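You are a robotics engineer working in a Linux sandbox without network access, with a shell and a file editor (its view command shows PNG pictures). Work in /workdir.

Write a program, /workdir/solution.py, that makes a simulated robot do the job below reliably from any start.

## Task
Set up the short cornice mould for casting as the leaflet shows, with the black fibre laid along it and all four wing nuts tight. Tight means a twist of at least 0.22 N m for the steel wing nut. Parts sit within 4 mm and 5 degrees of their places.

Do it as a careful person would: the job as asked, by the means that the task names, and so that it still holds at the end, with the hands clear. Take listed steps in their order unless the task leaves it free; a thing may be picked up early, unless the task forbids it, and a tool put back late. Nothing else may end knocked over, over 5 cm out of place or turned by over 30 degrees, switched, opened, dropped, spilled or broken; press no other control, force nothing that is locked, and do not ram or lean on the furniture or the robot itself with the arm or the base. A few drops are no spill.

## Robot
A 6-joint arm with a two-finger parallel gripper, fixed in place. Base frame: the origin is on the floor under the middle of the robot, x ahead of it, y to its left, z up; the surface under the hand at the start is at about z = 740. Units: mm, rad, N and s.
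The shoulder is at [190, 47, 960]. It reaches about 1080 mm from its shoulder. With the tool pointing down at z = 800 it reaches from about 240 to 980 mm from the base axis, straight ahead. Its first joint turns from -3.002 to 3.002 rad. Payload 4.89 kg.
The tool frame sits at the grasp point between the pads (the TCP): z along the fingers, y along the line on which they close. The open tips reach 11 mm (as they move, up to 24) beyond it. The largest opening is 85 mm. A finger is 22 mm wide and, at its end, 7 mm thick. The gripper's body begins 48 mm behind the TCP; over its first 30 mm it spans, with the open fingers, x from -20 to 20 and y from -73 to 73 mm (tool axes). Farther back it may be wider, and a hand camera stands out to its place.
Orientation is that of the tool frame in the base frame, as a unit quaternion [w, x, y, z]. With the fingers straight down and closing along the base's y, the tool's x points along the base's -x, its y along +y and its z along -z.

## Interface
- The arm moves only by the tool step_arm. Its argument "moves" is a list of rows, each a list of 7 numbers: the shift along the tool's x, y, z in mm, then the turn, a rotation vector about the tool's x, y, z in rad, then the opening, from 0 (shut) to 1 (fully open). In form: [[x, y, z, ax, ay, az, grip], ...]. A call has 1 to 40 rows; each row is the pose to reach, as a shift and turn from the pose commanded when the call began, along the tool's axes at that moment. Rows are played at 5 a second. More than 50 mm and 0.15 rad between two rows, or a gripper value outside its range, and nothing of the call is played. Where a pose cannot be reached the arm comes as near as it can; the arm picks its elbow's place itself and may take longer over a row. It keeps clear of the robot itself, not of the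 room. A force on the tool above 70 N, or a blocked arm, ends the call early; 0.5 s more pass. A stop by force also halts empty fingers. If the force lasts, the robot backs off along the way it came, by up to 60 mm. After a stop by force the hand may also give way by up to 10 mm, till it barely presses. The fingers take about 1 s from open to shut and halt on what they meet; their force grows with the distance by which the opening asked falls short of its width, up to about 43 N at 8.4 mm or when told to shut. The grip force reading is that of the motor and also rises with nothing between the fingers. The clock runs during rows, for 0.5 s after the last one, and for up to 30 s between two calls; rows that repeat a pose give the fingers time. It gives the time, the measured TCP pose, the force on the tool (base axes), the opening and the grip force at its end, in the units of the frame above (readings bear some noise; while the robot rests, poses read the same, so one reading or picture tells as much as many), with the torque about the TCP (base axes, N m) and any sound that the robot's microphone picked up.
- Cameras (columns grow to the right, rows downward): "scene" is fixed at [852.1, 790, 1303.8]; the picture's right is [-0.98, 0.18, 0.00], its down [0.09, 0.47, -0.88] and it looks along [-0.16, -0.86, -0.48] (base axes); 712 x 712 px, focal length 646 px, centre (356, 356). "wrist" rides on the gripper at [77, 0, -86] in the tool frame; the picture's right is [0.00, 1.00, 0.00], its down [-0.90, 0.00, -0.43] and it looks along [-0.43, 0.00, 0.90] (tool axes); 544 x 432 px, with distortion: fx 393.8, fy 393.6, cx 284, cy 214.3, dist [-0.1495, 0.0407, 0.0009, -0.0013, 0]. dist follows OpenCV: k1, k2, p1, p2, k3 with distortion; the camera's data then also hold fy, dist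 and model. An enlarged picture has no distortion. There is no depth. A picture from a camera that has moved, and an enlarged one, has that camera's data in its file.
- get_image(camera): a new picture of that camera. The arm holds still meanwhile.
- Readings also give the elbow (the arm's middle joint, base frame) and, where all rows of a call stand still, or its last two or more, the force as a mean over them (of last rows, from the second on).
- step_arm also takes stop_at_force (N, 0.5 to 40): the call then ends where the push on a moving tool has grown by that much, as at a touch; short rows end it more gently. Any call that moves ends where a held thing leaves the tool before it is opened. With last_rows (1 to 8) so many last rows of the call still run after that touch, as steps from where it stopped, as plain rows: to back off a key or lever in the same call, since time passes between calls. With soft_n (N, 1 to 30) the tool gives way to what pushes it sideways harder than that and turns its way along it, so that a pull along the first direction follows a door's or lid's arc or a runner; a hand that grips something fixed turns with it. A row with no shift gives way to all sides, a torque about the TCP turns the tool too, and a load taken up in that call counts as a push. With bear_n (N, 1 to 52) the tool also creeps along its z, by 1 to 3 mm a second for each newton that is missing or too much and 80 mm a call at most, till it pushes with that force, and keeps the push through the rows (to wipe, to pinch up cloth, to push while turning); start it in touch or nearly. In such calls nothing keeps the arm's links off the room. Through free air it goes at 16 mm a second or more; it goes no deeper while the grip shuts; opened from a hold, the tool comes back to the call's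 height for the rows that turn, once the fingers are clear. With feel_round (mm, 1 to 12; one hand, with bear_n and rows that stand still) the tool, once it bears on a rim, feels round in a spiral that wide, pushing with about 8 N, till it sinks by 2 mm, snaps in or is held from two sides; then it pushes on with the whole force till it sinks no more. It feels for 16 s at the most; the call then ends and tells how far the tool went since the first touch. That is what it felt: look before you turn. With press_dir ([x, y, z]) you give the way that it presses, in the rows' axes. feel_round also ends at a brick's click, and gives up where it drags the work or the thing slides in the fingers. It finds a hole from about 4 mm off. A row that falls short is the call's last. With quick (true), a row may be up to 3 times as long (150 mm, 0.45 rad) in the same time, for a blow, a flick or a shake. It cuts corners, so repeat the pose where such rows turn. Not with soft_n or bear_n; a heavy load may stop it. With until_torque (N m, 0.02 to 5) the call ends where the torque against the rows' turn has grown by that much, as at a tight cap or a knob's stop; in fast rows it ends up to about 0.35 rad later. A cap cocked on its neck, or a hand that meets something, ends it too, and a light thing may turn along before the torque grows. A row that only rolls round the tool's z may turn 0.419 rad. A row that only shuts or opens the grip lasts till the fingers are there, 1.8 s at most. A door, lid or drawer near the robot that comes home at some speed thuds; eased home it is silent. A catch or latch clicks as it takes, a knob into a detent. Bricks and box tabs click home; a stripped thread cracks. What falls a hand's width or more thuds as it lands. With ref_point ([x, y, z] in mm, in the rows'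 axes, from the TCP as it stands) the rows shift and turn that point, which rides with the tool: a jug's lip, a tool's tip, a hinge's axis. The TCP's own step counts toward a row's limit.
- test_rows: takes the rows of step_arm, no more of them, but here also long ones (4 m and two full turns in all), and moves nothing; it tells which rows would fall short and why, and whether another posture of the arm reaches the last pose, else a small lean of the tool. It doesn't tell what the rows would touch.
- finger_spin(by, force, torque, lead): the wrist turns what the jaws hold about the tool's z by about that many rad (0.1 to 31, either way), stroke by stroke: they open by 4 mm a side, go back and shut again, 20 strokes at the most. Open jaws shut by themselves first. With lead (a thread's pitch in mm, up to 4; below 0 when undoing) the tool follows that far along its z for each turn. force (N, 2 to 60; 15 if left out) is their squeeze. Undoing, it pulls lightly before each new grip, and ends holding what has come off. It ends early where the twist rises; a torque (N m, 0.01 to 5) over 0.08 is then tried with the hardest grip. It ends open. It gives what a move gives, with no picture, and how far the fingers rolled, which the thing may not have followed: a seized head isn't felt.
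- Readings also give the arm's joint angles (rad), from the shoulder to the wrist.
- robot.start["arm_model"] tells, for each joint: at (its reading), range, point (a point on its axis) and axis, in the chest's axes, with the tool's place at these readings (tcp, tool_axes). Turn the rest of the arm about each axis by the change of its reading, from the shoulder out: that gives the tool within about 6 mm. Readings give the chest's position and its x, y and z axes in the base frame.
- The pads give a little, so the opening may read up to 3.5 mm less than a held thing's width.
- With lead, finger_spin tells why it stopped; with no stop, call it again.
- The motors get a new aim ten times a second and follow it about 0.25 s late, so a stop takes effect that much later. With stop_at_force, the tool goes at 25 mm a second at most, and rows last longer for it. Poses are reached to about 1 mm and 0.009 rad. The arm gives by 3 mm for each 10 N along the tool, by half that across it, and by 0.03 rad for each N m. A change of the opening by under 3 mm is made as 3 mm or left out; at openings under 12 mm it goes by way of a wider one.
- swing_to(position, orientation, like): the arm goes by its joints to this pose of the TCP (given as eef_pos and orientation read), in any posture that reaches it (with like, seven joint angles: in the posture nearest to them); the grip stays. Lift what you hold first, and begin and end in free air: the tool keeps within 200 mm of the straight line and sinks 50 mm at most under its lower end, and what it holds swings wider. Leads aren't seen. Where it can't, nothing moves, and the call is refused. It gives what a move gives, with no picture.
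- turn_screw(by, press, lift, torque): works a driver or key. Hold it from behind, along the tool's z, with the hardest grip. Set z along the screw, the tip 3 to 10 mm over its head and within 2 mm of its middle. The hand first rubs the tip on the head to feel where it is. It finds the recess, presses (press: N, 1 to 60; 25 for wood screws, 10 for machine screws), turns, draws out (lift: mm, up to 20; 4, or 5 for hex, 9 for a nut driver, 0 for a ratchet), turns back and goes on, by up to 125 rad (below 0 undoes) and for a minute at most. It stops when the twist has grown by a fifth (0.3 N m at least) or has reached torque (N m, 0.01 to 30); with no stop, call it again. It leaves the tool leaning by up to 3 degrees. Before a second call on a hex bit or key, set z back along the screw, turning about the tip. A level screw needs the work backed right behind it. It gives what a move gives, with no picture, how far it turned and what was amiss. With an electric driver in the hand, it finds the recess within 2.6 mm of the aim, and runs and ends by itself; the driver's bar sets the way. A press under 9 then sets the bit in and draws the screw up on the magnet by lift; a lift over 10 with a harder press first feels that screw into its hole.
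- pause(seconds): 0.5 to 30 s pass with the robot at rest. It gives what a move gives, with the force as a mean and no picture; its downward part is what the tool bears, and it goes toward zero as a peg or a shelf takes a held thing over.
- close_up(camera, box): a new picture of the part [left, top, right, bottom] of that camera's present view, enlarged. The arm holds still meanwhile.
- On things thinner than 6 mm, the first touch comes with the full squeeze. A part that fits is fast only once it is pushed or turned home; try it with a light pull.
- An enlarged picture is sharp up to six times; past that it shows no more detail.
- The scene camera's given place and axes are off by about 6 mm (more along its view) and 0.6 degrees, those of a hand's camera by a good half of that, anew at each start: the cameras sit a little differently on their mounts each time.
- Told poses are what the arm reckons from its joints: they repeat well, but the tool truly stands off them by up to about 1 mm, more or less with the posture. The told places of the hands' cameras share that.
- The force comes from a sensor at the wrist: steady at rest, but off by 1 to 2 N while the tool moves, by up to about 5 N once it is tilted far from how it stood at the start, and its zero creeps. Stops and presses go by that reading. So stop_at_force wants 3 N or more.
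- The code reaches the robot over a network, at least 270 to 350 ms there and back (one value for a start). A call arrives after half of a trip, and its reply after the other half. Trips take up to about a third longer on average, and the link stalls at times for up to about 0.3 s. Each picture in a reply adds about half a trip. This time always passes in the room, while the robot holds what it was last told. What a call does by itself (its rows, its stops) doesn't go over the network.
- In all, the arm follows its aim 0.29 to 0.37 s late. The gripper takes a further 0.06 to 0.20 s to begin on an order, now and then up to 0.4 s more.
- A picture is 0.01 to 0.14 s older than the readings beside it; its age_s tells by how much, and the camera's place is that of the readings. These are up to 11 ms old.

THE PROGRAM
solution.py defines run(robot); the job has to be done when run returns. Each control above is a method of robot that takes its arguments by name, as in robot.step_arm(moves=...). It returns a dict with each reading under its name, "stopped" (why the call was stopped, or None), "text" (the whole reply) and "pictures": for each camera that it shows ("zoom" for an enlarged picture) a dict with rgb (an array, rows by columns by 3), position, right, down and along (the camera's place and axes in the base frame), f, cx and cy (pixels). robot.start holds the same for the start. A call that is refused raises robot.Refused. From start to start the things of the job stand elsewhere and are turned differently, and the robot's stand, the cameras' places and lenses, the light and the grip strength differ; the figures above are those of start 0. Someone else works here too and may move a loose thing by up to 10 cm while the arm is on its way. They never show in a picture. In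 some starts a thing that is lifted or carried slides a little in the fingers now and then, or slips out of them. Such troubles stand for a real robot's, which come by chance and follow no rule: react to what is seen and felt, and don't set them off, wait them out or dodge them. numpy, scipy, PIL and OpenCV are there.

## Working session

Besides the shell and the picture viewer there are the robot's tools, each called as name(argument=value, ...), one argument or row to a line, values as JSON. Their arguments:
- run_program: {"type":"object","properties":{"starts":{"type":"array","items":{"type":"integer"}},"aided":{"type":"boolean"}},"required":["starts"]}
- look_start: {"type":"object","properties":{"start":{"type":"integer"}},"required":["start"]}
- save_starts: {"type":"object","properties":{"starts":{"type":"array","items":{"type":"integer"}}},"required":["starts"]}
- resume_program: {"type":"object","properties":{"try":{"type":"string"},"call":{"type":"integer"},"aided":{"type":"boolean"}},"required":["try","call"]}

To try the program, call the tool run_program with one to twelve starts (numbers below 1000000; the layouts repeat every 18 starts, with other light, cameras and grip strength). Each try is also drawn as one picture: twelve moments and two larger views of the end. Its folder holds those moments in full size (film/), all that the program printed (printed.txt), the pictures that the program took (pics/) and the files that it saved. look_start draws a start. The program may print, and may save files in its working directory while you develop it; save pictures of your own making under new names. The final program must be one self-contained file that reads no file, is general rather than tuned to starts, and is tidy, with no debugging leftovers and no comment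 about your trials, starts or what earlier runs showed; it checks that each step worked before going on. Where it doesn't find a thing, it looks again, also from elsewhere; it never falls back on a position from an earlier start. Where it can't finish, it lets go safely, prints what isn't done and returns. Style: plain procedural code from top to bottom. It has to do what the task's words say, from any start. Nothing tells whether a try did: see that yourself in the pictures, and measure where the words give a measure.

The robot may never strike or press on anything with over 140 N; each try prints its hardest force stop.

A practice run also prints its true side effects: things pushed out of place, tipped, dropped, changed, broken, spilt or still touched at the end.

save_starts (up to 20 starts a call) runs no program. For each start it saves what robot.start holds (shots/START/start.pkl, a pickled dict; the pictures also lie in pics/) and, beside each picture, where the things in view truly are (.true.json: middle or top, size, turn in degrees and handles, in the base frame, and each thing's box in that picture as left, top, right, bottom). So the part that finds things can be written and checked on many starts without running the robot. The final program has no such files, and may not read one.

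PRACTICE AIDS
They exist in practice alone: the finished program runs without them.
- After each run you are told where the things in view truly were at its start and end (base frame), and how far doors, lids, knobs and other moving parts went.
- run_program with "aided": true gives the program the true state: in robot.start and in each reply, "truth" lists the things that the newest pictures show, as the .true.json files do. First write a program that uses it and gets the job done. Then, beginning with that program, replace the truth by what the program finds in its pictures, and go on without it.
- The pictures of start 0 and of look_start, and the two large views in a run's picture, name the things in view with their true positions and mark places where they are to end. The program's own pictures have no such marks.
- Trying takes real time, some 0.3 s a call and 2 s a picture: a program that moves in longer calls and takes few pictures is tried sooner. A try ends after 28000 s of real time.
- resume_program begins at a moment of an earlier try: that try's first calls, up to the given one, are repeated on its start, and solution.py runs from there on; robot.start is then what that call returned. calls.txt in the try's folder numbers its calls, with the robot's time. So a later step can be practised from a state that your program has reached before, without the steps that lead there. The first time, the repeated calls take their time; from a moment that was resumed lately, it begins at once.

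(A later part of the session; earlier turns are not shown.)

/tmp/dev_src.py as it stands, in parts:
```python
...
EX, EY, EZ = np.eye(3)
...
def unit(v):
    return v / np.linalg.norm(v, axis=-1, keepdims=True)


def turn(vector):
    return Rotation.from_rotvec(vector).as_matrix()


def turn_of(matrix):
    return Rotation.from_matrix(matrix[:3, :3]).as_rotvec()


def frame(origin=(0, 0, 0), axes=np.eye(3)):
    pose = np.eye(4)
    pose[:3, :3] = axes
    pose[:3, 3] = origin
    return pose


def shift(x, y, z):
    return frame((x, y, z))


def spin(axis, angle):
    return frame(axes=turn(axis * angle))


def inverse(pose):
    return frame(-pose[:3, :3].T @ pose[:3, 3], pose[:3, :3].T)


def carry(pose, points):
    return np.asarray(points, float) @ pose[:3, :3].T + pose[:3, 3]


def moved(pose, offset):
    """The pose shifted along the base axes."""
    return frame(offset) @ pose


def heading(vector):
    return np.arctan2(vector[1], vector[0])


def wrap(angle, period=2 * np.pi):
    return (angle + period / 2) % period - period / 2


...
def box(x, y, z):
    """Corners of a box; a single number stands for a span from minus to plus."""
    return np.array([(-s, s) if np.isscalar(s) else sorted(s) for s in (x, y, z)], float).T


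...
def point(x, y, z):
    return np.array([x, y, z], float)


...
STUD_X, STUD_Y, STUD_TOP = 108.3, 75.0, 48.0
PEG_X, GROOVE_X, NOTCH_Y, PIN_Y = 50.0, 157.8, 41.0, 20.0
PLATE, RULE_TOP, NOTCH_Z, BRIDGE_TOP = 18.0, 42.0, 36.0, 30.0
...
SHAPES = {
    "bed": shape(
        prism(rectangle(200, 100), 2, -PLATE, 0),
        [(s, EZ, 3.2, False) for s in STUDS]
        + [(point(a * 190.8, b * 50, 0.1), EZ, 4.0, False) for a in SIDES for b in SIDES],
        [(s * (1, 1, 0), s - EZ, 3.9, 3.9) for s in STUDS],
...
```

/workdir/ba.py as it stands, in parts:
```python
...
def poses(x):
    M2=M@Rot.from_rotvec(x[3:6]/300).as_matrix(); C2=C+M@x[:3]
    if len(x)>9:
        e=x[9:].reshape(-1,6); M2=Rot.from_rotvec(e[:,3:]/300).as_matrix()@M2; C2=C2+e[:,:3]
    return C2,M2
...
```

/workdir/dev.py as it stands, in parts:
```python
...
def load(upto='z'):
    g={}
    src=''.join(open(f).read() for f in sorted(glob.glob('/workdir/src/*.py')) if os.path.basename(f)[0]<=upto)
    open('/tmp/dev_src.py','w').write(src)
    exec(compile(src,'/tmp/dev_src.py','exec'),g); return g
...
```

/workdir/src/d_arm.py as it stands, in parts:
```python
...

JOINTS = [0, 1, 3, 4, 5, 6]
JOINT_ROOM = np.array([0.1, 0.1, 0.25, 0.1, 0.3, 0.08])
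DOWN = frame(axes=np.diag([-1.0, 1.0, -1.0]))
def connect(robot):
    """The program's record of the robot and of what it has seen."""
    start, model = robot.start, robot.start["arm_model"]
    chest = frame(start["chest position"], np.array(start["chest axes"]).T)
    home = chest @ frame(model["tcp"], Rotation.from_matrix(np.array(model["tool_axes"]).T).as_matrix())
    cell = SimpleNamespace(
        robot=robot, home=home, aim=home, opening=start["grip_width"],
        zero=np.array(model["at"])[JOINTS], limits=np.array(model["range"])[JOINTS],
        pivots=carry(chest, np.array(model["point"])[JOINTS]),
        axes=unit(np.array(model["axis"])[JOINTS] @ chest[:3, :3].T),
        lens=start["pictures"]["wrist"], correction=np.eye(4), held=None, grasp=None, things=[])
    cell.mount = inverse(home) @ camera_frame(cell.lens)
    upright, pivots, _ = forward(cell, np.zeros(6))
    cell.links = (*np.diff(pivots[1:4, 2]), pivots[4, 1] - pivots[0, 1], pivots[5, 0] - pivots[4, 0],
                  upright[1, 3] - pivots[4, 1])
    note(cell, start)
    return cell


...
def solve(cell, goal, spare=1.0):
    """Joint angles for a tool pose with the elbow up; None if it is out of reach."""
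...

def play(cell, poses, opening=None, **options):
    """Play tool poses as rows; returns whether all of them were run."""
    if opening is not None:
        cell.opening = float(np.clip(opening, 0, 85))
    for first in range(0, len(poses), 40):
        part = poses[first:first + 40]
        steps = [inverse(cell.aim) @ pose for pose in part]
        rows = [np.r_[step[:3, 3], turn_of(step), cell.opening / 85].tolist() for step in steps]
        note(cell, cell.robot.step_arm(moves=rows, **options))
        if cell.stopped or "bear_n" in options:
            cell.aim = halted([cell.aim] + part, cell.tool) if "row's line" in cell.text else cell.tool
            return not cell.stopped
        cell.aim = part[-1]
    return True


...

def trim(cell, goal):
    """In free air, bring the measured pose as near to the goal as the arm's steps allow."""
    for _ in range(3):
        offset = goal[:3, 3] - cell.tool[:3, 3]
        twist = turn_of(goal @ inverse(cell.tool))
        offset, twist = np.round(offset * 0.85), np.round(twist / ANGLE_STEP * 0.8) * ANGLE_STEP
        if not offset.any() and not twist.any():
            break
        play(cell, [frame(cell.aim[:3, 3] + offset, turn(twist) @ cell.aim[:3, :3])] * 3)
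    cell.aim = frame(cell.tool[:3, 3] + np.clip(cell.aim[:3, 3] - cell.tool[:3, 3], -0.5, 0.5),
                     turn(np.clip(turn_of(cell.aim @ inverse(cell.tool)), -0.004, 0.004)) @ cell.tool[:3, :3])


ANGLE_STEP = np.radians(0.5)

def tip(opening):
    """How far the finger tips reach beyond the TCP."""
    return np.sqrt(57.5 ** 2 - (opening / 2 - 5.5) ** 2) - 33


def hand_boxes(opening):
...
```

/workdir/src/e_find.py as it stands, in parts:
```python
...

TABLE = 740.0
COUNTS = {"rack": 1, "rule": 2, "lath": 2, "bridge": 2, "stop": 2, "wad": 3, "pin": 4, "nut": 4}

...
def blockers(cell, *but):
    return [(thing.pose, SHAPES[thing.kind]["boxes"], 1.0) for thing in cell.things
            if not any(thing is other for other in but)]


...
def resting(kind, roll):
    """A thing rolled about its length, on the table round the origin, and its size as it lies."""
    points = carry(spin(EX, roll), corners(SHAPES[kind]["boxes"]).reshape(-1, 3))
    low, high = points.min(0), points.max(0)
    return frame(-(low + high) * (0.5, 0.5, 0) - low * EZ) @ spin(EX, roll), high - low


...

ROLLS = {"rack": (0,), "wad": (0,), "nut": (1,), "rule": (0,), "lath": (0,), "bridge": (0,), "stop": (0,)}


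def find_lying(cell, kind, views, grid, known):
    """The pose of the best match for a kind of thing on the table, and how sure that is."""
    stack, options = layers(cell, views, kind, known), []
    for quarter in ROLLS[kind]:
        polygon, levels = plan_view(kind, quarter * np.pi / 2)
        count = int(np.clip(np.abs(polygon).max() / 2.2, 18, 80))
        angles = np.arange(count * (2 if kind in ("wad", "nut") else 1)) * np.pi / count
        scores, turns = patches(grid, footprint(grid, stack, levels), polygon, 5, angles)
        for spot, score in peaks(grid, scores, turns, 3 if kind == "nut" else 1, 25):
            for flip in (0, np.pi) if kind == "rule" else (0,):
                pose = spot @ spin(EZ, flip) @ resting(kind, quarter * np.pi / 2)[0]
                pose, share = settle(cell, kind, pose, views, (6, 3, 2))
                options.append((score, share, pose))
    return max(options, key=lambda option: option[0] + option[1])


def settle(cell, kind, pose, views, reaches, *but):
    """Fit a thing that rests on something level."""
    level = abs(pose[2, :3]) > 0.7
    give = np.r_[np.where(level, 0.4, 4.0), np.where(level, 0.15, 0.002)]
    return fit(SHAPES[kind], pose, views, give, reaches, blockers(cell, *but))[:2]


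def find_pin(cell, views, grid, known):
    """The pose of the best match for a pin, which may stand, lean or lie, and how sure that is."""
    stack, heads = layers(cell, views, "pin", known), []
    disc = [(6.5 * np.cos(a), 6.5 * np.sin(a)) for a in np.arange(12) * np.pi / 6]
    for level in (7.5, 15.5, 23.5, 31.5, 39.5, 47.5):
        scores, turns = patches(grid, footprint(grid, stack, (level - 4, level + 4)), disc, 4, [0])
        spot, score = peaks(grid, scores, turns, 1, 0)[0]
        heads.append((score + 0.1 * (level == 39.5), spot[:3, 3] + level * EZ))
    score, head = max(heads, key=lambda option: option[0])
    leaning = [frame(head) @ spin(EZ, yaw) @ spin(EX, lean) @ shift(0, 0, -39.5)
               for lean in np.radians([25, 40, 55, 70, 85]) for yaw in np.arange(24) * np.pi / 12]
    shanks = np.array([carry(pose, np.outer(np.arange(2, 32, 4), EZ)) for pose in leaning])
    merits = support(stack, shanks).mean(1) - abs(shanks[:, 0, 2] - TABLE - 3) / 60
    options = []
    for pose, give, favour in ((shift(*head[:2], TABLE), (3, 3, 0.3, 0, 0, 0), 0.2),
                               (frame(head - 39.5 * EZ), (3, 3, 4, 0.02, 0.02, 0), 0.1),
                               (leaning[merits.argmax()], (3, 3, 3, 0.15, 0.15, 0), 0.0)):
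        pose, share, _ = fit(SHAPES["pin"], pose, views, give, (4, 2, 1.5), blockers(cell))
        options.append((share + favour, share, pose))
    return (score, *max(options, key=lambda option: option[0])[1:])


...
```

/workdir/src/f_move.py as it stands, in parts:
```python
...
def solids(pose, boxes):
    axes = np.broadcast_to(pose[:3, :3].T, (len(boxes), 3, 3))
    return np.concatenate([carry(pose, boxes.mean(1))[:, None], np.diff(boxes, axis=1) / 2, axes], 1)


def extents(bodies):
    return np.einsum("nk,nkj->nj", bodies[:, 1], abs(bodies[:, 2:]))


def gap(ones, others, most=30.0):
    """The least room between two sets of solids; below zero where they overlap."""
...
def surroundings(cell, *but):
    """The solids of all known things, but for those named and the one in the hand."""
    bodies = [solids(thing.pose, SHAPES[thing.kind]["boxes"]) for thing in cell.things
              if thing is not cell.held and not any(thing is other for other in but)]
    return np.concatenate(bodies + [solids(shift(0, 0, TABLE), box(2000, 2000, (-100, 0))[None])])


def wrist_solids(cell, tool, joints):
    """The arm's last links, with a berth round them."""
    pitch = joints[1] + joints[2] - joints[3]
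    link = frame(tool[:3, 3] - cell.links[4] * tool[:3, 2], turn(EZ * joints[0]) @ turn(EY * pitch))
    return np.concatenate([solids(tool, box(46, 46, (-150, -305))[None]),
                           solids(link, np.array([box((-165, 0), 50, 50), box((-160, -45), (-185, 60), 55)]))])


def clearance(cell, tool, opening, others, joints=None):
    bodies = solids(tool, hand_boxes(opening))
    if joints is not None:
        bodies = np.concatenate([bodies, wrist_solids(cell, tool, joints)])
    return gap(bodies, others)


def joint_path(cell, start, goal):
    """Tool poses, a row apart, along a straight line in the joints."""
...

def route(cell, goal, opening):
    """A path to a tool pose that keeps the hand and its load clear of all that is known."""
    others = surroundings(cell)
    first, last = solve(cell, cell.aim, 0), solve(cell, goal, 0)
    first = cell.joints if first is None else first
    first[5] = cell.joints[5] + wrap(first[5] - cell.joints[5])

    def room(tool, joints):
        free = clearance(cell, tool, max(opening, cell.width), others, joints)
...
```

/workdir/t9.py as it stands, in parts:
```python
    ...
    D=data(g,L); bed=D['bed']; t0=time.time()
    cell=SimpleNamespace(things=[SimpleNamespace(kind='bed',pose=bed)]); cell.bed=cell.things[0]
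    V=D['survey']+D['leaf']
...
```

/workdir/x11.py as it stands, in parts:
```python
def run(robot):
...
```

```bash
cd /workdir && python3 - <<'E'
p='src/d_arm.py'; s=open(p).read()
s=s.replace('''def play(cell, poses, opening=None, **options):
    """Play tool poses as rows; returns whether all of them were run."""
    if opening is not None:
        cell.opening = float(np.clip(opening, 0, 85))
    for first in range(0, len(poses), 40):
        part = poses[first:first + 40]
        steps = [inverse(cell.aim) @ pose for pose in part]
        rows = [np.r_[step[:3, 3], turn_of(step), cell.opening / 85].tolist() for step in steps]
''','''def play(cell, poses, opening=None, **options):
    """Play tool poses as rows; returns whether all of them were run."""
    if opening is not None:
        cell.opening = float(np.clip(opening, 0, 85))
    for first in range(0, len(poses), 40):
        part = poses[first:first + 40]
        steps = [inverse(cell.aim) @ pose for pose in part]
        rows = [np.r_[step[:3, 3], turn_of(step), cell.opening / 85].tolist() for step in steps]
''')
a=s.index("def trim(cell, goal):"); b=s.index("ANGLE_STEP = ")
s=s[:a]+'''def trim(cell, goal, spot=(0, 0, 0)):
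    """In free air, bring a point that rides with the tool as near to its goal as the arm's steps allow."""
    for _ in range(3):
        twist = np.round(turn_of(goal @ inverse(cell.tool)) / ANGLE_STEP * 0.85) * ANGLE_STEP
        reached = frame(cell.tool[:3, 3], turn(twist) @ cell.tool[:3, :3])
        offset = np.round((carry(goal, spot) - carry(reached, spot)) * 0.9)
        if not offset.any() and not twist.any():
            break
        play(cell, [frame(cell.aim[:3, 3] + offset, turn(twist) @ cell.aim[:3, :3])] * 3)


'''+s[b:]
s=s.replace("correction=np.eye(4), held=None, grasp=None, things=[])","correction=np.eye(4), table=TABLE, held=None, grasp=None, things=[])")
s=s.replace("JOINTS = [0, 1","TABLE = 740.0\nJOINTS = [0, 1")
open(p,'w').write(s)

p='src/e_find.py'; s=open(p).read()
s=s.replace("TABLE = 740.0\n","")
s=s.replace("abs(shanks[:, 0, 2] - TABLE - 3)","abs(shanks[:, 0, 2] - cell.table - 3)").replace("shift(*head[:2], TABLE)","shift(*head[:2], cell.table)")
s=s.replace('''            for flip in (0, np.pi) if kind == "rule" else (0,):
                pose = spot @ spin(EZ, flip) @ resting(kind, quarter * np.pi / 2)[0]
                pose, share = settle(cell, kind, pose, views, (6, 3, 2))
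                options.append((score, share, pose))
''','''            for nudge in NUDGES.get(kind, [np.eye(4)]):
                pose = spot @ nudge @ resting(kind, quarter * np.pi / 2)[0]
                pose, share = settle(cell, kind, pose, views, (6, 3, 2))
                options.append((score, share, pose))
''')
s=s.replace('''"bridge": (0,), "stop": (0,)}
''','''"bridge": (0,), "stop": (0,)}
NUDGES = {"rule": [shift(x, 0, 0) @ spin(EZ, yaw) for x in (0, -14, 14) for yaw in (0, np.pi)],
          "stop": [shift(x, 0, 0) @ spin(EZ, yaw) for x, yaw in ((0, 0), (-6, 0), (6, 0), (0, -0.08), (0, 0.08))],
          "bridge": [shift(x, 0, 0) for x in (0, -8, 8)]}
''')
open(p,'w').write(s)

p='src/f_move.py'; s=open(p).read()
s=s.replace('''    bodies = [solids(thing.pose, SHAPES[thing.kind]["boxes"]) for thing in cell.things
              if thing is not cell.held and not any(thing is other for other in but)]
    return np.concatenate(bodies + [solids(shift(0, 0, TABLE), box(2000, 2000, (-100, 0))[None])])
''','''    bodies = [solids(pose, boxes) for pose, boxes, _ in blockers(cell, cell.held, *but)]
    return np.concatenate(bodies + [slab(cell.table)])


def slab(top):
    return solids(shift(0, 0, top), box(2000, 2000, (-200, 0))[None])
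''')
a=s.index("def route(cell"); b=s.index("SIGHT = ")
s=s[:a]+'''def carried(cell, tool, opening, joints=None):
    """The solids of the hand, of its load and, where joint angles are given, of the wrist."""
    bodies = [solids(tool, hand_boxes(opening))]
    if cell.held:
        bodies.append(solids(tool @ inverse(cell.grasp), SHAPES[cell.held.kind]["boxes"]))
    if joints is not None:
        bodies.append(wrist_solids(cell, tool, joints))
    return np.concatenate(bodies)


def lowest(bodies):
    return (bodies[:, 0, 2] - extents(bodies)[:, 2]).min()


def route(cell, goal, opening):
    """A path to a tool pose that clears all that is known, and whatever else may stand on the table."""
    others = surroundings(cell)
    first, last = solve(cell, cell.aim, 0), solve(cell, goal, 0)
    first = cell.joints.copy() if first is None else first
    first[5] = cell.joints[5] + wrap(first[5] - cell.joints[5])

    def room(tool, joints):
        bodies = carried(cell, tool, max(opening, cell.width), joints)
        return np.array([gap(bodies, others), lowest(bodies) - cell.table - CRUISE + 30])

    def raised(tool, joints, height):
        lifted = solve(cell, moved(tool, EZ * max(0, height - tool[2, 3])), 0)
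        if lifted is None:
            return joints - np.array([0, 0.35, -0.3, -0.05, 0, 0]) * max(0, height - tool[2, 3]) / 200
        return np.r_[lifted[:5], joints[5] + wrap(lifted[5] - joints[5])]

    needed = np.minimum(22, np.minimum(room(cell.aim, first), room(goal, last)) - 1)
    low, best = min(cell.aim[2, 3], goal[2, 3]), None
    for rise, draw_in in ((0, 0), (40, 0), (90, 0), (150, 0), (150, 1), (240, 0), (300, 1), (400, 1)):
        stops = [first, raised(cell.aim, first, low + rise), raised(goal, last, low + rise), last]
        if draw_in:
            stops.insert(2, (stops[1] + stops[2]) / 2 + (0, -0.35, 0.4, 0.05, 0, 0))
        path = [step for a, b in zip(stops, stops[1:]) if abs(a - b).max() > 0.01 for step in joint_path(cell, a, b)]
        spare = min([(room(*step) - needed).min() for step in path[:-1]], default=0)
        if best is None or spare > best[0]:
            best = spare, path
        if spare >= 0:
            break
    if best[0] < 0: print('    route short by', best[0], needed)  #dbg
    return [pose for pose, _ in best[1][:-1]] + [goal]


def travel(cell, goal, opening=None):
    """Go to a pose through free air; returns whether nothing stopped the arm."""
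    path = route(cell, goal, cell.opening if opening is None else opening)
    return play(cell, path + [goal], opening)


CRUISE = 75.0
'''+s[b:]
open(p,'w').write(s)
E
cat > src/g_plan.py <<'E'

# ---------------------------------------------------------------- planning grasps
# A grasp is the tool's pose in the frame of the thing that it holds.

# Width between the pads, height of the finger tips, places along the thing with their costs.
GRIPS = {
    "rule": (30, 19, {0: 0, -15: 1.5, 15: 1.5}),
    "stop": (12, 29, {0: 0, -12: 0.5, 12: 0.5, -24: 1.5, 24: 1.5}),
    "wad": (38, 2.5, {-9: 0}),
    "lath": (14, 4, {x: abs(x) / 40 for x in range(-100, 101, 20)}),
    "bridge": (18, 13.5, {x: abs(x) / 20 for x in range(-60, 61, 15)}),
    "pin": (14, 34, {0: 0}),
    "nut": (41, 7, {0: 0}),
}
# How far a thing is guided by its seat, and how much of that it may slide down by itself.
ENTRY = {"rule": STUD_TOP, "stop": RULE_TOP, "wad": 0, "lath": 12, "bridge": 12, "pin": 32, "nut": 0}
SLIDE = {"rule": 14, "stop": 16, "wad": 0, "lath": 4, "bridge": 4, "pin": 8, "nut": 0}
SYMMETRY = {"rule": 1, "stop": 2, "wad": 1, "lath": 2, "bridge": 2, "pin": 12, "nut": 2}


def pinch(spot, yaw, pitch, width):
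    """The grasp whose pads close on a spot with their lowest corner."""
    rise = 7 * np.cos(pitch) + 11 * abs(np.sin(pitch))
    return frame(spot + rise * EZ) @ spin(EZ, yaw) @ DOWN @ spin(EY, pitch) @ shift(0, 0, 7 - tip(width))


def grasps(thing):
    """Ways to take a thing, the best first: cost, grasp, and the hand's roll out of it as it shuts."""
    width, low, spots = GRIPS[thing.kind]
    base, yaws, pitches, rolls = np.eye(4), (0, np.pi), (0, 15, 28, 40, 50), (0, -15, 15, -28, 28, -40, 40)
    if thing.kind == "pin":
        yaws, pitches, rolls = np.arange(24) * np.pi / 12, pitches + (62,), (0,)
    elif thing.kind == "nut":
        yaws, rolls = (-np.pi / 2, np.pi / 2), (0,)
        if thing.pose[2, 2] > 0.7:
            pitches = (0,)
        else:
            base, low = shift(0, 0, 14.5) @ spin(EX, -np.sign(thing.pose[2, 1]) * np.pi / 2), -6.3
            spots = {0: 0}
    options = []
    for x, cost in spots.items():
        for yaw in yaws:
            for pitch in np.radians(sorted({side * p for p in pitches for side in SIDES})):
                grasp = base @ pinch(point(x, 0, low), yaw, pitch, width)
                options += [(cost + 2 * abs(pitch) + (2 + 4 * abs(roll) if roll else 0), grasp, roll)
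                            for roll in np.radians(rolls)]
    return sorted(options, key=lambda option: option[0])


def closing_pose(cell, thing, grasp, roll):
    """Where the tool shuts for a grasp, with the finger tips kept off the table."""
    width = GRIPS[thing.kind][0]
    reach = tip(width) - 8
    tool = thing.pose @ grasp @ shift(0, 0, reach) @ spin(EX, roll) @ shift(0, 0, -reach)
    pads = solids(tool, hand_boxes(width + (14 if roll else 0))[5:])
    return moved(tool, EZ * max(0, cell.table + 1.2 - lowest(pads)))


def standoff(cell, tool, opening):
    """How far back along its axis the tool waits, above all that stands on the table."""
    return max(50, (cell.table + CRUISE - lowest(solids(tool, hand_boxes(opening)))) / max(-tool[2, 2], 0.5))


def pick_cost(cell, thing, tool, others):
    """The cost of coming in to a pose, and the best opening for that; None where it can't be done."""
    joints, width = solve(cell, tool), GRIPS[thing.kind][0]
    back = standoff(cell, tool, width)
    if joints is None or any(solve(cell, pose, 0.7) is None for pose in (tool @ shift(0, 0, -back), moved(tool, 30 * EZ))):
        return None
    own, best = solids(thing.pose, SHAPES[thing.kind]["boxes"]), None
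    for opening in width + np.array([20, 16, 12, 9, 7, 5]):
        inner = gap(solids(tool, hand_boxes(opening)), own)
        outer = min(clearance(cell, tool @ shift(0, 0, -d), opening, others, joints) for d in (0, 15, 35, back))
        outer = min(outer, clearance(cell, tool, width, others) + 1)
        room = min(inner, outer)
        if room > 0.8 and (best is None or room > best[0]):
            best = room, opening
        if outer > inner:
            break
    if best is None or clearance(cell, tool, best[1], slab(cell.table), joints) < 0.9:
        return None
    return 6 / best[0] + np.arccos(-tool[2, 2]) ** 2 + 0.02 * abs(joints[5] - cell.joints[5]), best[1]


def place_cost(cell, kind, grasp, goal, others):
    """The cost of letting a thing go at a goal, and how far above it; None where it can't be done."""
    tool, opening = goal @ grasp, GRIPS[kind][0] + 7
    joints = solve(cell, tool)
    if joints is None or solve(cell, moved(tool, EZ * (ENTRY[kind] + 50)), 0.7) is None:
        return None
    for slide in np.arange(0, SLIDE[kind] + 1, 2):
        room = min(clearance(cell, moved(tool, EZ * (slide + d)), opening, others, joints) for d in (0, 20))
        if room > 1:
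            return 2 / room + 0.05 * slide + 0.01 * abs(joints[5]), slide
    return None


def best_goal(cell, kind, grasp, goals, others):
    """Of goals with their costs, the one at which a held thing is best let go: cost, goal, slide."""
    options = []
    for cost, goal in goals:
        result = place_cost(cell, kind, grasp, goal, others)
        if result:
            options.append((cost + result[0], goal, result[1]))
    return min(options, key=lambda option: option[0], default=None)


def plan_pick(cell, thing, goals):
    """The best way to take a thing so that it can be let go at one of the goals; None if there is none."""
    others, best = surroundings(cell, thing), None
    for cost, grasp, roll in grasps(thing):
        if best and cost + 0.6 > best.cost:
            break
        tool = closing_pose(cell, thing, grasp, roll)
        raised = tool[2, 3] - (thing.pose @ grasp)[2, 3] if not roll else 0
        taking = raised < 7 and pick_cost(cell, thing, tool, others[:-1])
        if not taking or best and cost + taking[0] + 0.2 * raised > best.cost:
            continue
        placing = best_goal(cell, thing.kind, grasp if roll else inverse(thing.pose) @ tool, goals, others)
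        if placing:
            total = cost + taking[0] + 0.2 * raised + placing[0]
            if best is None or total < best.cost:
                best = SimpleNamespace(cost=total, thing=thing, grasp=grasp, roll=roll, opening=taking[1])
    return best


def variants(kind, pose):
    """The poses in which a thing fills the same place, each with no cost."""
    return [(0, pose @ spin(EZ, 2 * np.pi * k / SYMMETRY[kind])) for k in range(SYMMETRY[kind])]


def stands(cell):
    """Poses, with their costs, from which a wing nut that is let go comes to stand on a side rule."""
    return [(abs(lean - 0.35) + abs(yaw) + 2 * (side > 0),
             cell.bed.pose @ shift(0, side * STUD_Y, RULE_TOP + 7.5 * np.sin(lean)) @ spin(EZ, yaw + flip)
             @ spin(EX, lean * (1 if flip else -1)))
            for side in SIDES for yaw in (0, -0.4, 0.4) for flip in (0, np.pi) for lean in np.radians([5, 17, 28])]


# ---------------------------------------------------------------- the mould

CORE_TOP = 32.0


def mould():
    """The places in the leaflet's order. Each names the places that it rests on, and where along it."""
    def place(name, kind, pose, *rests):
        return SimpleNamespace(name=name, kind=kind, pose=pose, rests=rests, thing=None, done=False)

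    across = spin(EZ, np.pi / 2)
    hands, depths = {-1: "left", 1: "right"}, {-1: "near", 1: "far"}
    rules = {b: place(f"{depths[b]} side rule", "rule", shift(0, b * STUD_Y, 0) @ spin(EZ, np.pi * (b > 0)))
             for b in (1, -1)}
    nuts = [place(f"{depths[b]} {hands[a]} wing nut", "nut", shift(a * STUD_X, b * STUD_Y, RULE_TOP))
            for b in (1, -1) for a in SIDES]
    stops = {a: place(f"{hands[a]} end stop", "stop", shift(a * GROOVE_X, 0, 0) @ across,
                      *[(rules[b], b * 63) for b in SIDES]) for a in SIDES}
    wads = [place(f"{name} fibre wad", "wad", shift(x, 0, CORE_TOP))
            for name, x in (("left", -100), ("middle", 0), ("right", 100))]
    laths = [place(f"{depths[b]} lath", "lath", shift(0, b * NOTCH_Y, NOTCH_Z),
                   *[(stops[a], a * GROOVE_X) for a in SIDES]) for b in (1, -1)]
    bridges = {a: place(f"{hands[a]} bridge", "bridge", shift(a * PEG_X, 0, RULE_TOP) @ across,
                        *[(rules[b], b * STUD_Y) for b in SIDES]) for a in SIDES}
    pins = [place(f"{depths[b]} {hands[a]} pin", "pin", shift(a * PEG_X, b * PIN_Y, RULE_TOP + BRIDGE_TOP - 32),
                  (bridges[a], 0)) for a in SIDES for b in (1, -1)]
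    return [*rules.values(), *nuts, *stops.values(), *wads, *laths, *bridges.values(), *pins]


def seat(cell, place):
    """Where a place really is: it goes with the things that it rests on."""
    drawn = cell.bed.pose @ place.pose
    if not place.rests:
        return drawn
    ends = carry(drawn, [x * EX for _, x in place.rests])
    real = np.array([carry(under.thing.pose @ inverse(cell.bed.pose @ under.pose), end)
                     for (under, _), end in zip(place.rests, ends)])
    yaw = wrap(heading(real[-1] - real[0]) - heading(ends[-1] - ends[0]))
    return frame(drawn[:3, 3] + (real - ends).mean(0) * (1, 1, 0), turn(EZ * yaw) @ drawn[:3, :3])
E
cat > t10.py <<'E'
from dev import *
g=load(); globals().update(g)
np.set_printoptions(suppress=True,precision=1,linewidth=200)
def mkcell(L):
    D=pickle.load(open(f'data/{L}.pkl','rb'))
    st=dict(D['start'],pictures={'wrist':D['lens']})
    cell=connect(SimpleNamespace(start=st))
    cell.things=[SimpleNamespace(kind=k,pose=p,fixed=False) for k,p in pickle.load(open(f'data/things{L}.pkl','rb'))]
    cell.bed=cell.things[0]; cell.table=cell.bed.pose[2,3]-18
    return cell
if __name__=='__main__':
  for L in [int(a) for a in sys.argv[1:]] or range(18):
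    cell=mkcell(L); t0=time.time(); out=[]
    for pl in mould():
        goals=stands(cell) if pl.kind=='nut' else variants(pl.kind,seat(cell,pl))
        C=[t for t in cell.things if t.kind==pl.kind and not t.fixed]
        P=[p for p in (plan_pick(cell,t,goals) for t in C) if p]
        if P:
            p=min(P,key=lambda p:p.cost); t=p.thing
            tool=closing_pose(cell,t,p.grasp,p.roll); tilt=np.degrees(np.arccos(min(1,-tool[2,2])))
            b=best_goal(cell,t.kind,p.grasp,goals,surroundings(cell,t))
            if tilt>5 or p.opening-GRIPS[t.kind][0]<12 or p.cost>3.5: out.append(f"{pl.kind}:c{p.cost:.1f} tilt{tilt:.0f} roll{np.degrees(p.roll):.0f} +{p.opening-GRIPS[t.kind][0]} x{p.grasp[0,3]:.0f}")
        else:
            t=C[0]; out.append(f"**{pl.kind} NONE at {(inverse(cell.bed.pose)@t.pose)[:2,3]} r={np.linalg.norm(t.pose[:2,3]-[60,0]):.0f}**")
        t.fixed=True; t.pose=seat(cell,pl); pl.thing=t
    print(L,f'{time.time()-t0:.0f}s',' | '.join(out),flush=True)
E
sed -i "s/cell.bed=cell.things\[0\]$/cell.bed=cell.things[0]; cell.table=bed[2,3]-18/" t9.py
(python3 t9.py 0 1 2 3 4 5 6 7 8 > /tmp/o1.txt &  python3 t9.py 9 10 11 12 13 14 15 16 17 > /tmp/o2.txt; wait); grep -h -A6 "L2 \|L14 " /tmp/o1.txt /tmp/o2.txt | grep "rule\|stop"
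(python3 t10.py 0 1 2 3 4 5 6 7 8 > /tmp/o1.txt &  python3 t10.py 9 10 11 12 13 14 15 16 17 > /tmp/o2.txt; wait); cat /tmp/o1.txt /tmp/o2.txt
```

```text
   rule | 0.80/0.86 1.3 180° | 0.73/0.87 1.2 -180° | x 0.00/0.37
   stop | 0.60/0.87 1.3 | 0.54/0.88 0.9 | x 0.01/0.50
   rule | 0.83/0.89 1.7 -180° | 0.81/0.91 1.9 180° | x 0.00/0.40
   stop | 0.57/0.90 1.3 | 0.52/0.57 5.5 -6° | x 0.12/0.57
0 13s stop:c3.2 tilt0 roll0 +9 x-12 | wad:c2.0 tilt15 roll0 +20 x-5 | **wad NONE at [-382.1  149.5] r=1051** | lath:c3.6 tilt0 roll0 +20 x-40 | bridge:c1.6 tilt15 roll0 +20 x-5 | pin:c1.7 tilt23 roll0 +20 x0
1 38s rule:c2.9 tilt0 roll0 +9 x0 | nut:c3.0 tilt28 roll0 +9 x0 | nut:c3.1 tilt40 roll0 +20 x0 | **nut NONE at [443.7  17.7] r=823** | **nut NONE at [357.1 170.2] r=943** | **stop NONE at [-153.2  120.2] r=917** | wad:c4.7 tilt15 roll-15 +20 x-9 | lath:c3.7 tilt0 roll0 +20 x40 | **lath NONE at [214.4 -16.1] r=735** | bridge:c5.5 tilt15 roll0 +9 x-65 | bridge:c1.6 tilt15 roll0 +20 x-5 | pin:c6.6 tilt50 roll0 +7 x-3
2 18s nut:c2.4 tilt28 roll0 +20 x-0 | wad:c2.7 tilt28 roll0 +20 x-2 | lath:c3.7 tilt0 roll0 +20 x40 | lath:c2.8 tilt15 roll0 +20 x-25 | bridge:c2.9 tilt40 roll0 +20 x-11 | bridge:c5.4 tilt15 roll0 +16 x20
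3 10s **nut NONE at [150.6 182.2] r=863** | wad:c2.0 tilt15 roll0 +20 x-13 | lath:c3.6 tilt0 roll0 +20 x40
4 15s rule:c2.9 tilt0 roll0 +9 x0 | **nut NONE at [164.2 177.2] r=780** | wad:c7.6 tilt39 roll-28 +20 x-2 | lath:c3.7 tilt0 roll0 +20 x40 | lath:c2.8 tilt15 roll0 +20 x-25
5 17s **nut NONE at [494.3  62.8] r=949** | **nut NONE at [345.6 173.5] r=1003** | stop:c10.3 tilt48 roll-28 +20 x-35 | wad:c4.7 tilt15 roll-15 +20 x-9 | lath:c3.6 tilt0 roll0 +20 x40 | bridge:c1.6 tilt15 roll0 +20 x-5
6 11s wad:c2.0 tilt15 roll0 +20 x-13 | lath:c3.6 tilt0 roll0 +20 x40 | lath:c4.0 tilt0 roll0 +20 x40 | bridge:c1.6 tilt15 roll0 +20 x5
7 11s **nut NONE at [197.4 118.8] r=774** | wad:c2.0 tilt15 roll0 +20 x-13 | wad:c2.0 tilt15 roll0 +20 x-5 | lath:c3.6 tilt0 roll0 +20 x40 | bridge:c1.7 tilt15 roll0 +20 x-5 | bridge:c6.3 tilt31 roll-28 +20 x-5
8 13s wad:c6.0 tilt31 roll-15 +20 x-16 | wad:c7.6 tilt39 roll28 +20 x-2 | lath:c3.6 tilt0 roll0 +20 x-40 | pin:c2.5 tilt15 roll0 +20 x-3
9 32s nut:c1.8 tilt15 roll0 +20 x0 | wad:c2.1 tilt15 roll0 +20 x-5 | wad:c2.7 tilt28 roll0 +20 x-2 | lath:c3.6 tilt0 roll0 +20 x40 | bridge:c8.5 tilt28 roll28 +9 x0 | bridge:c5.9 tilt28 roll28 +20 x0 | pin:c2.1 tilt15 roll0 +20 x-5 | pin:c2.1 tilt15 roll0 +20 x-5 | pin:c2.5 tilt15 roll0 +20 x-3 | pin:c2.8 tilt15 roll0 +16 x1
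10 18s wad:c2.0 tilt15 roll0 +20 x-5 | lath:c3.9 tilt0 roll0 +16 x-40 | lath:c2.9 tilt15 roll0 +20 x25 | pin:c2.1 tilt16 roll0 +20 x-5 | pin:c4.5 tilt5 roll0 +12 x0
11 13s nut:c1.7 tilt15 roll0 +20 x0 | wad:c7.6 tilt39 roll-28 +20 x-2 | lath:c3.6 tilt0 roll0 +20 x40 | lath:c4.0 tilt15 roll0 +20 x25 | bridge:c1.6 tilt15 roll0 +20 x-5
12 36s nut:c5.5 tilt0 roll0 +5 x0 | **nut NONE at [283.7 182.4] r=909** | lath:c2.8 tilt15 roll0 +20 x-25 | lath:c3.6 tilt0 roll0 +20 x40 | **bridge NONE at [-53.4 130.5] r=836**
13 33s lath:c4.6 tilt15 roll0 +7 x25 | lath:c3.6 tilt0 roll0 +20 x40 | bridge:c4.3 tilt15 roll-15 +20 x0 | bridge:c9.4 tilt31 roll28 +20 x-65 | pin:c2.8 tilt28 roll0 +20 x-8
14 12s wad:c2.1 tilt15 roll0 +20 x-13 | lath:c3.6 tilt0 roll0 +20 x-40 | lath:c2.8 tilt15 roll0 +20 x25 | bridge:c2.4 tilt15 roll0 +9 x5
15 9s nut:c4.7 tilt0 roll0 +20 x0 | wad:c2.0 tilt15 roll0 +20 x-13 | lath:c3.7 tilt0 roll0 +20 x40 | bridge:c1.6 tilt15 roll0 +20 x-5 | bridge:c2.5 tilt15 roll0 +20 x-20
16 11s **nut NONE at [313.2 -28.8] r=622** | stop:c2.4 tilt15 roll0 +20 x-5 | lath:c3.6 tilt0 roll0 +20 x40 | lath:c2.8 tilt15 roll0 +20 x25
17 13s nut:c3.2 tilt0 roll0 +5 x0 | **nut NONE at [448.8 -22.9] r=826** | **nut NONE at [357.7 216.8] r=974** | lath:c3.6 tilt0 roll0 +20 x-40 | lath:c3.9 tilt15 roll0 +12 x-35/tmp/dev_src.py:1009: RuntimeWarning: invalid value encountered in arccos
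  return 6 / best[0] + np.arccos(-tool[2, 2]) ** 2 + 0.02 * abs(joints[5] - cell.joints[5]), best[1]
/tmp/dev_src.py:1009: RuntimeWarning: invalid value encountered in arccos
  return 6 / best[0] + np.arccos(-tool[2, 2]) ** 2 + 0.02 * abs(joints[5] - cell.joints[5]), best[1]
```

```bash
cd /workdir && sed -i 's/np.arccos(-tool\[2, 2\]) \*\* 2 + 0.02/2 * (1 + tool[2, 2]) + 0.02/' src/g_plan.py
cat > t11.py <<'E'
from t10 import *
cases=[(0,'wad',-382,150),(1,'nut',444,18),(1,'nut',357,170),(1,'stop',-153,120),(1,'lath',214,-16),(3,'nut',150,182),(4,'nut',164,177),(5,'nut',494,63),(5,'nut',346,173),(7,'nut',197,119),(12,'nut',284,182),(12,'bridge',-53,130),(16,'nut',313,-29),(17,'nut',449,-23),(17,'nut',358,217)]
for L,k,x,y in cases:
    cell=mkcell(L); B=inverse(cell.bed.pose)
    t=min((t for t in cell.things if t.kind==k),key=lambda t:np.linalg.norm((B@t.pose)[:2,3]-[x,y]))
    for pl in mould():
        if pl.kind==k: break
        o=next(o for o in cell.things if o.kind==pl.kind and not o.fixed); o.fixed=True; o.pose=seat(cell,pl); pl.thing=o
    out=unit((t.pose[:3,3]-[60,0,0])*[1,1,0])
    print(L,k,'x-axis vs radial %.0f'%np.degrees(wrap(heading(t.pose[:3,0])-heading(out))),'z-axis vs radial %.0f'%np.degrees(wrap(heading(t.pose[:3,2])-heading(out))) if k=='nut' else '')
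    goals=stands(cell) if k=='nut' else variants(k,seat(cell,pl))
    n=0;R=[]
    for cost,grasp,roll in grasps(t):
        tool=closing_pose(cell,t,grasp,roll); j=solve(cell,tool)
        if j is None: continue
        w=GRIPS[k][0]; back=standoff(cell,tool,w)
        r2=all(solve(cell,p,.7) is not None for p in (tool@shift(0,0,-back),moved(tool,30*EZ)))
        gs=[(gap(carried(cell,tool,w+5,j),solids(o.pose,SHAPES[o.kind]['boxes'])),o.kind) for o in cell.things if o is not t]
        gm=min(gs); pl_=best_goal(cell,k,grasp,goals,surroundings(cell,t))
        R.append((-min(gm[0],3)-3*r2-3*bool(pl_),cost,f"     cost {cost:.1f} tilt {np.degrees(np.arccos(min(1,-tool[2,2]))):.0f} roll {np.degrees(roll):.0f} reach2 {r2} gap {gm[0]:.1f} {gm[1]} table {clearance(cell,tool,w+5,slab(cell.table),j):.1f} inner {gap(solids(tool,hand_boxes(w+20)),solids(t.pose,SHAPES[k]['boxes'])):.1f} place {bool(pl_)}"))
    for r in sorted(R)[:2]: print(r[2])
E
python3 t11.py
```

```text
0 wad x-axis vs radial 125 
     cost 5.3 tilt 42 roll -40 reach2 True gap 3.7 bridge table 2.9 inner 0.3 place True
     cost 5.3 tilt 42 roll 40 reach2 True gap 3.7 bridge table 2.9 inner 0.3 place True
1 nut x-axis vs radial 101 z-axis vs radial 11
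     cost 0.0 tilt 0 roll 0 reach2 True gap -0.1 rack table 2.1 inner 9.9 place True
     cost 0.0 tilt 0 roll 0 reach2 True gap -0.1 rack table 2.1 inner 9.9 place True
1 nut x-axis vs radial 177 z-axis vs radial 87
1 stop x-axis vs radial -94 
     cost 0.5 tilt 15 roll 0 reach2 False gap 4.8 rule table 29.1 inner 10.0 place True
     cost 0.5 tilt 15 roll 0 reach2 False gap 4.8 rule table 29.1 inner 10.0 place True
1 lath x-axis vs radial 7 
     cost 6.9 tilt 39 roll -28 reach2 True gap 0.3 lath table 2.7 inner 4.8 place True
     cost 6.9 tilt 39 roll 28 reach2 True gap 0.3 lath table 2.7 inner 4.8 place True
3 nut x-axis vs radial 68 z-axis vs radial -22
     cost 1.0 tilt 28 roll 0 reach2 True gap 3.0 leaflet table 1.9 inner 9.9 place False
     cost 0.5 tilt 15 roll 0 reach2 True gap 2.5 leaflet table 1.9 inner 9.9 place False
4 nut x-axis vs radial 114 z-axis vs radial 24
     cost 0.0 tilt 0 roll 0 reach2 True gap 0.2 leaflet table 1.9 inner 9.9 place True
     cost 0.5 tilt 15 roll 0 reach2 True gap 5.7 leaflet table 1.9 inner 9.9 place False
5 nut x-axis vs radial 4 z-axis vs radial -86
5 nut x-axis vs radial 154 z-axis vs radial 64
7 nut x-axis vs radial -102 z-axis vs radial 168
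     cost 0.0 tilt 0 roll 0 reach2 True gap -5.3 bed table 1.9 inner 9.9 place True
     cost 0.5 tilt 15 roll 0 reach2 True gap -6.5 bed table 1.9 inner 9.9 place False
12 nut x-axis vs radial 146 z-axis vs radial 56
     cost 0.5 tilt 15 roll 0 reach2 True gap 30.0 bed table 2.2 inner 9.9 place False
     cost 0.5 tilt 15 roll 0 reach2 True gap 30.0 bed table 2.2 inner 9.9 place False
12 bridge x-axis vs radial 74 
     cost 1.3 tilt 15 roll 0 reach2 True gap -3.3 rule table 14.1 inner 10.0 place True
     cost 1.3 tilt 15 roll 0 reach2 True gap -3.3 rule table 14.1 inner 10.0 place True
16 nut x-axis vs radial -61 z-axis vs radial -151
     cost 0.0 tilt 0 roll 0 reach2 True gap 0.2 rack table 2.4 inner 9.9 place True
     cost 0.0 tilt 0 roll 0 reach2 True gap 0.2 rack table 2.4 inner 9.9 place True
17 nut x-axis vs radial 141 z-axis vs radial 51
     cost 0.0 tilt 0 roll 0 reach2 True gap -0.5 rack table 2.1 inner 9.9 place True
     cost 0.0 tilt 0 roll 0 reach2 True gap -0.5 rack table 2.1 inner 9.9 place True
17 nut x-axis vs radial 40 z-axis vs radial -50
     cost 1.0 tilt 28 roll 0 reach2 True gap 30.0 bed table 1.9 inner 9.9 place False
     cost 1.0 tilt 28 roll 0 reach2 True gap 30.0 bed table 1.9 inner 9.9 place False
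```

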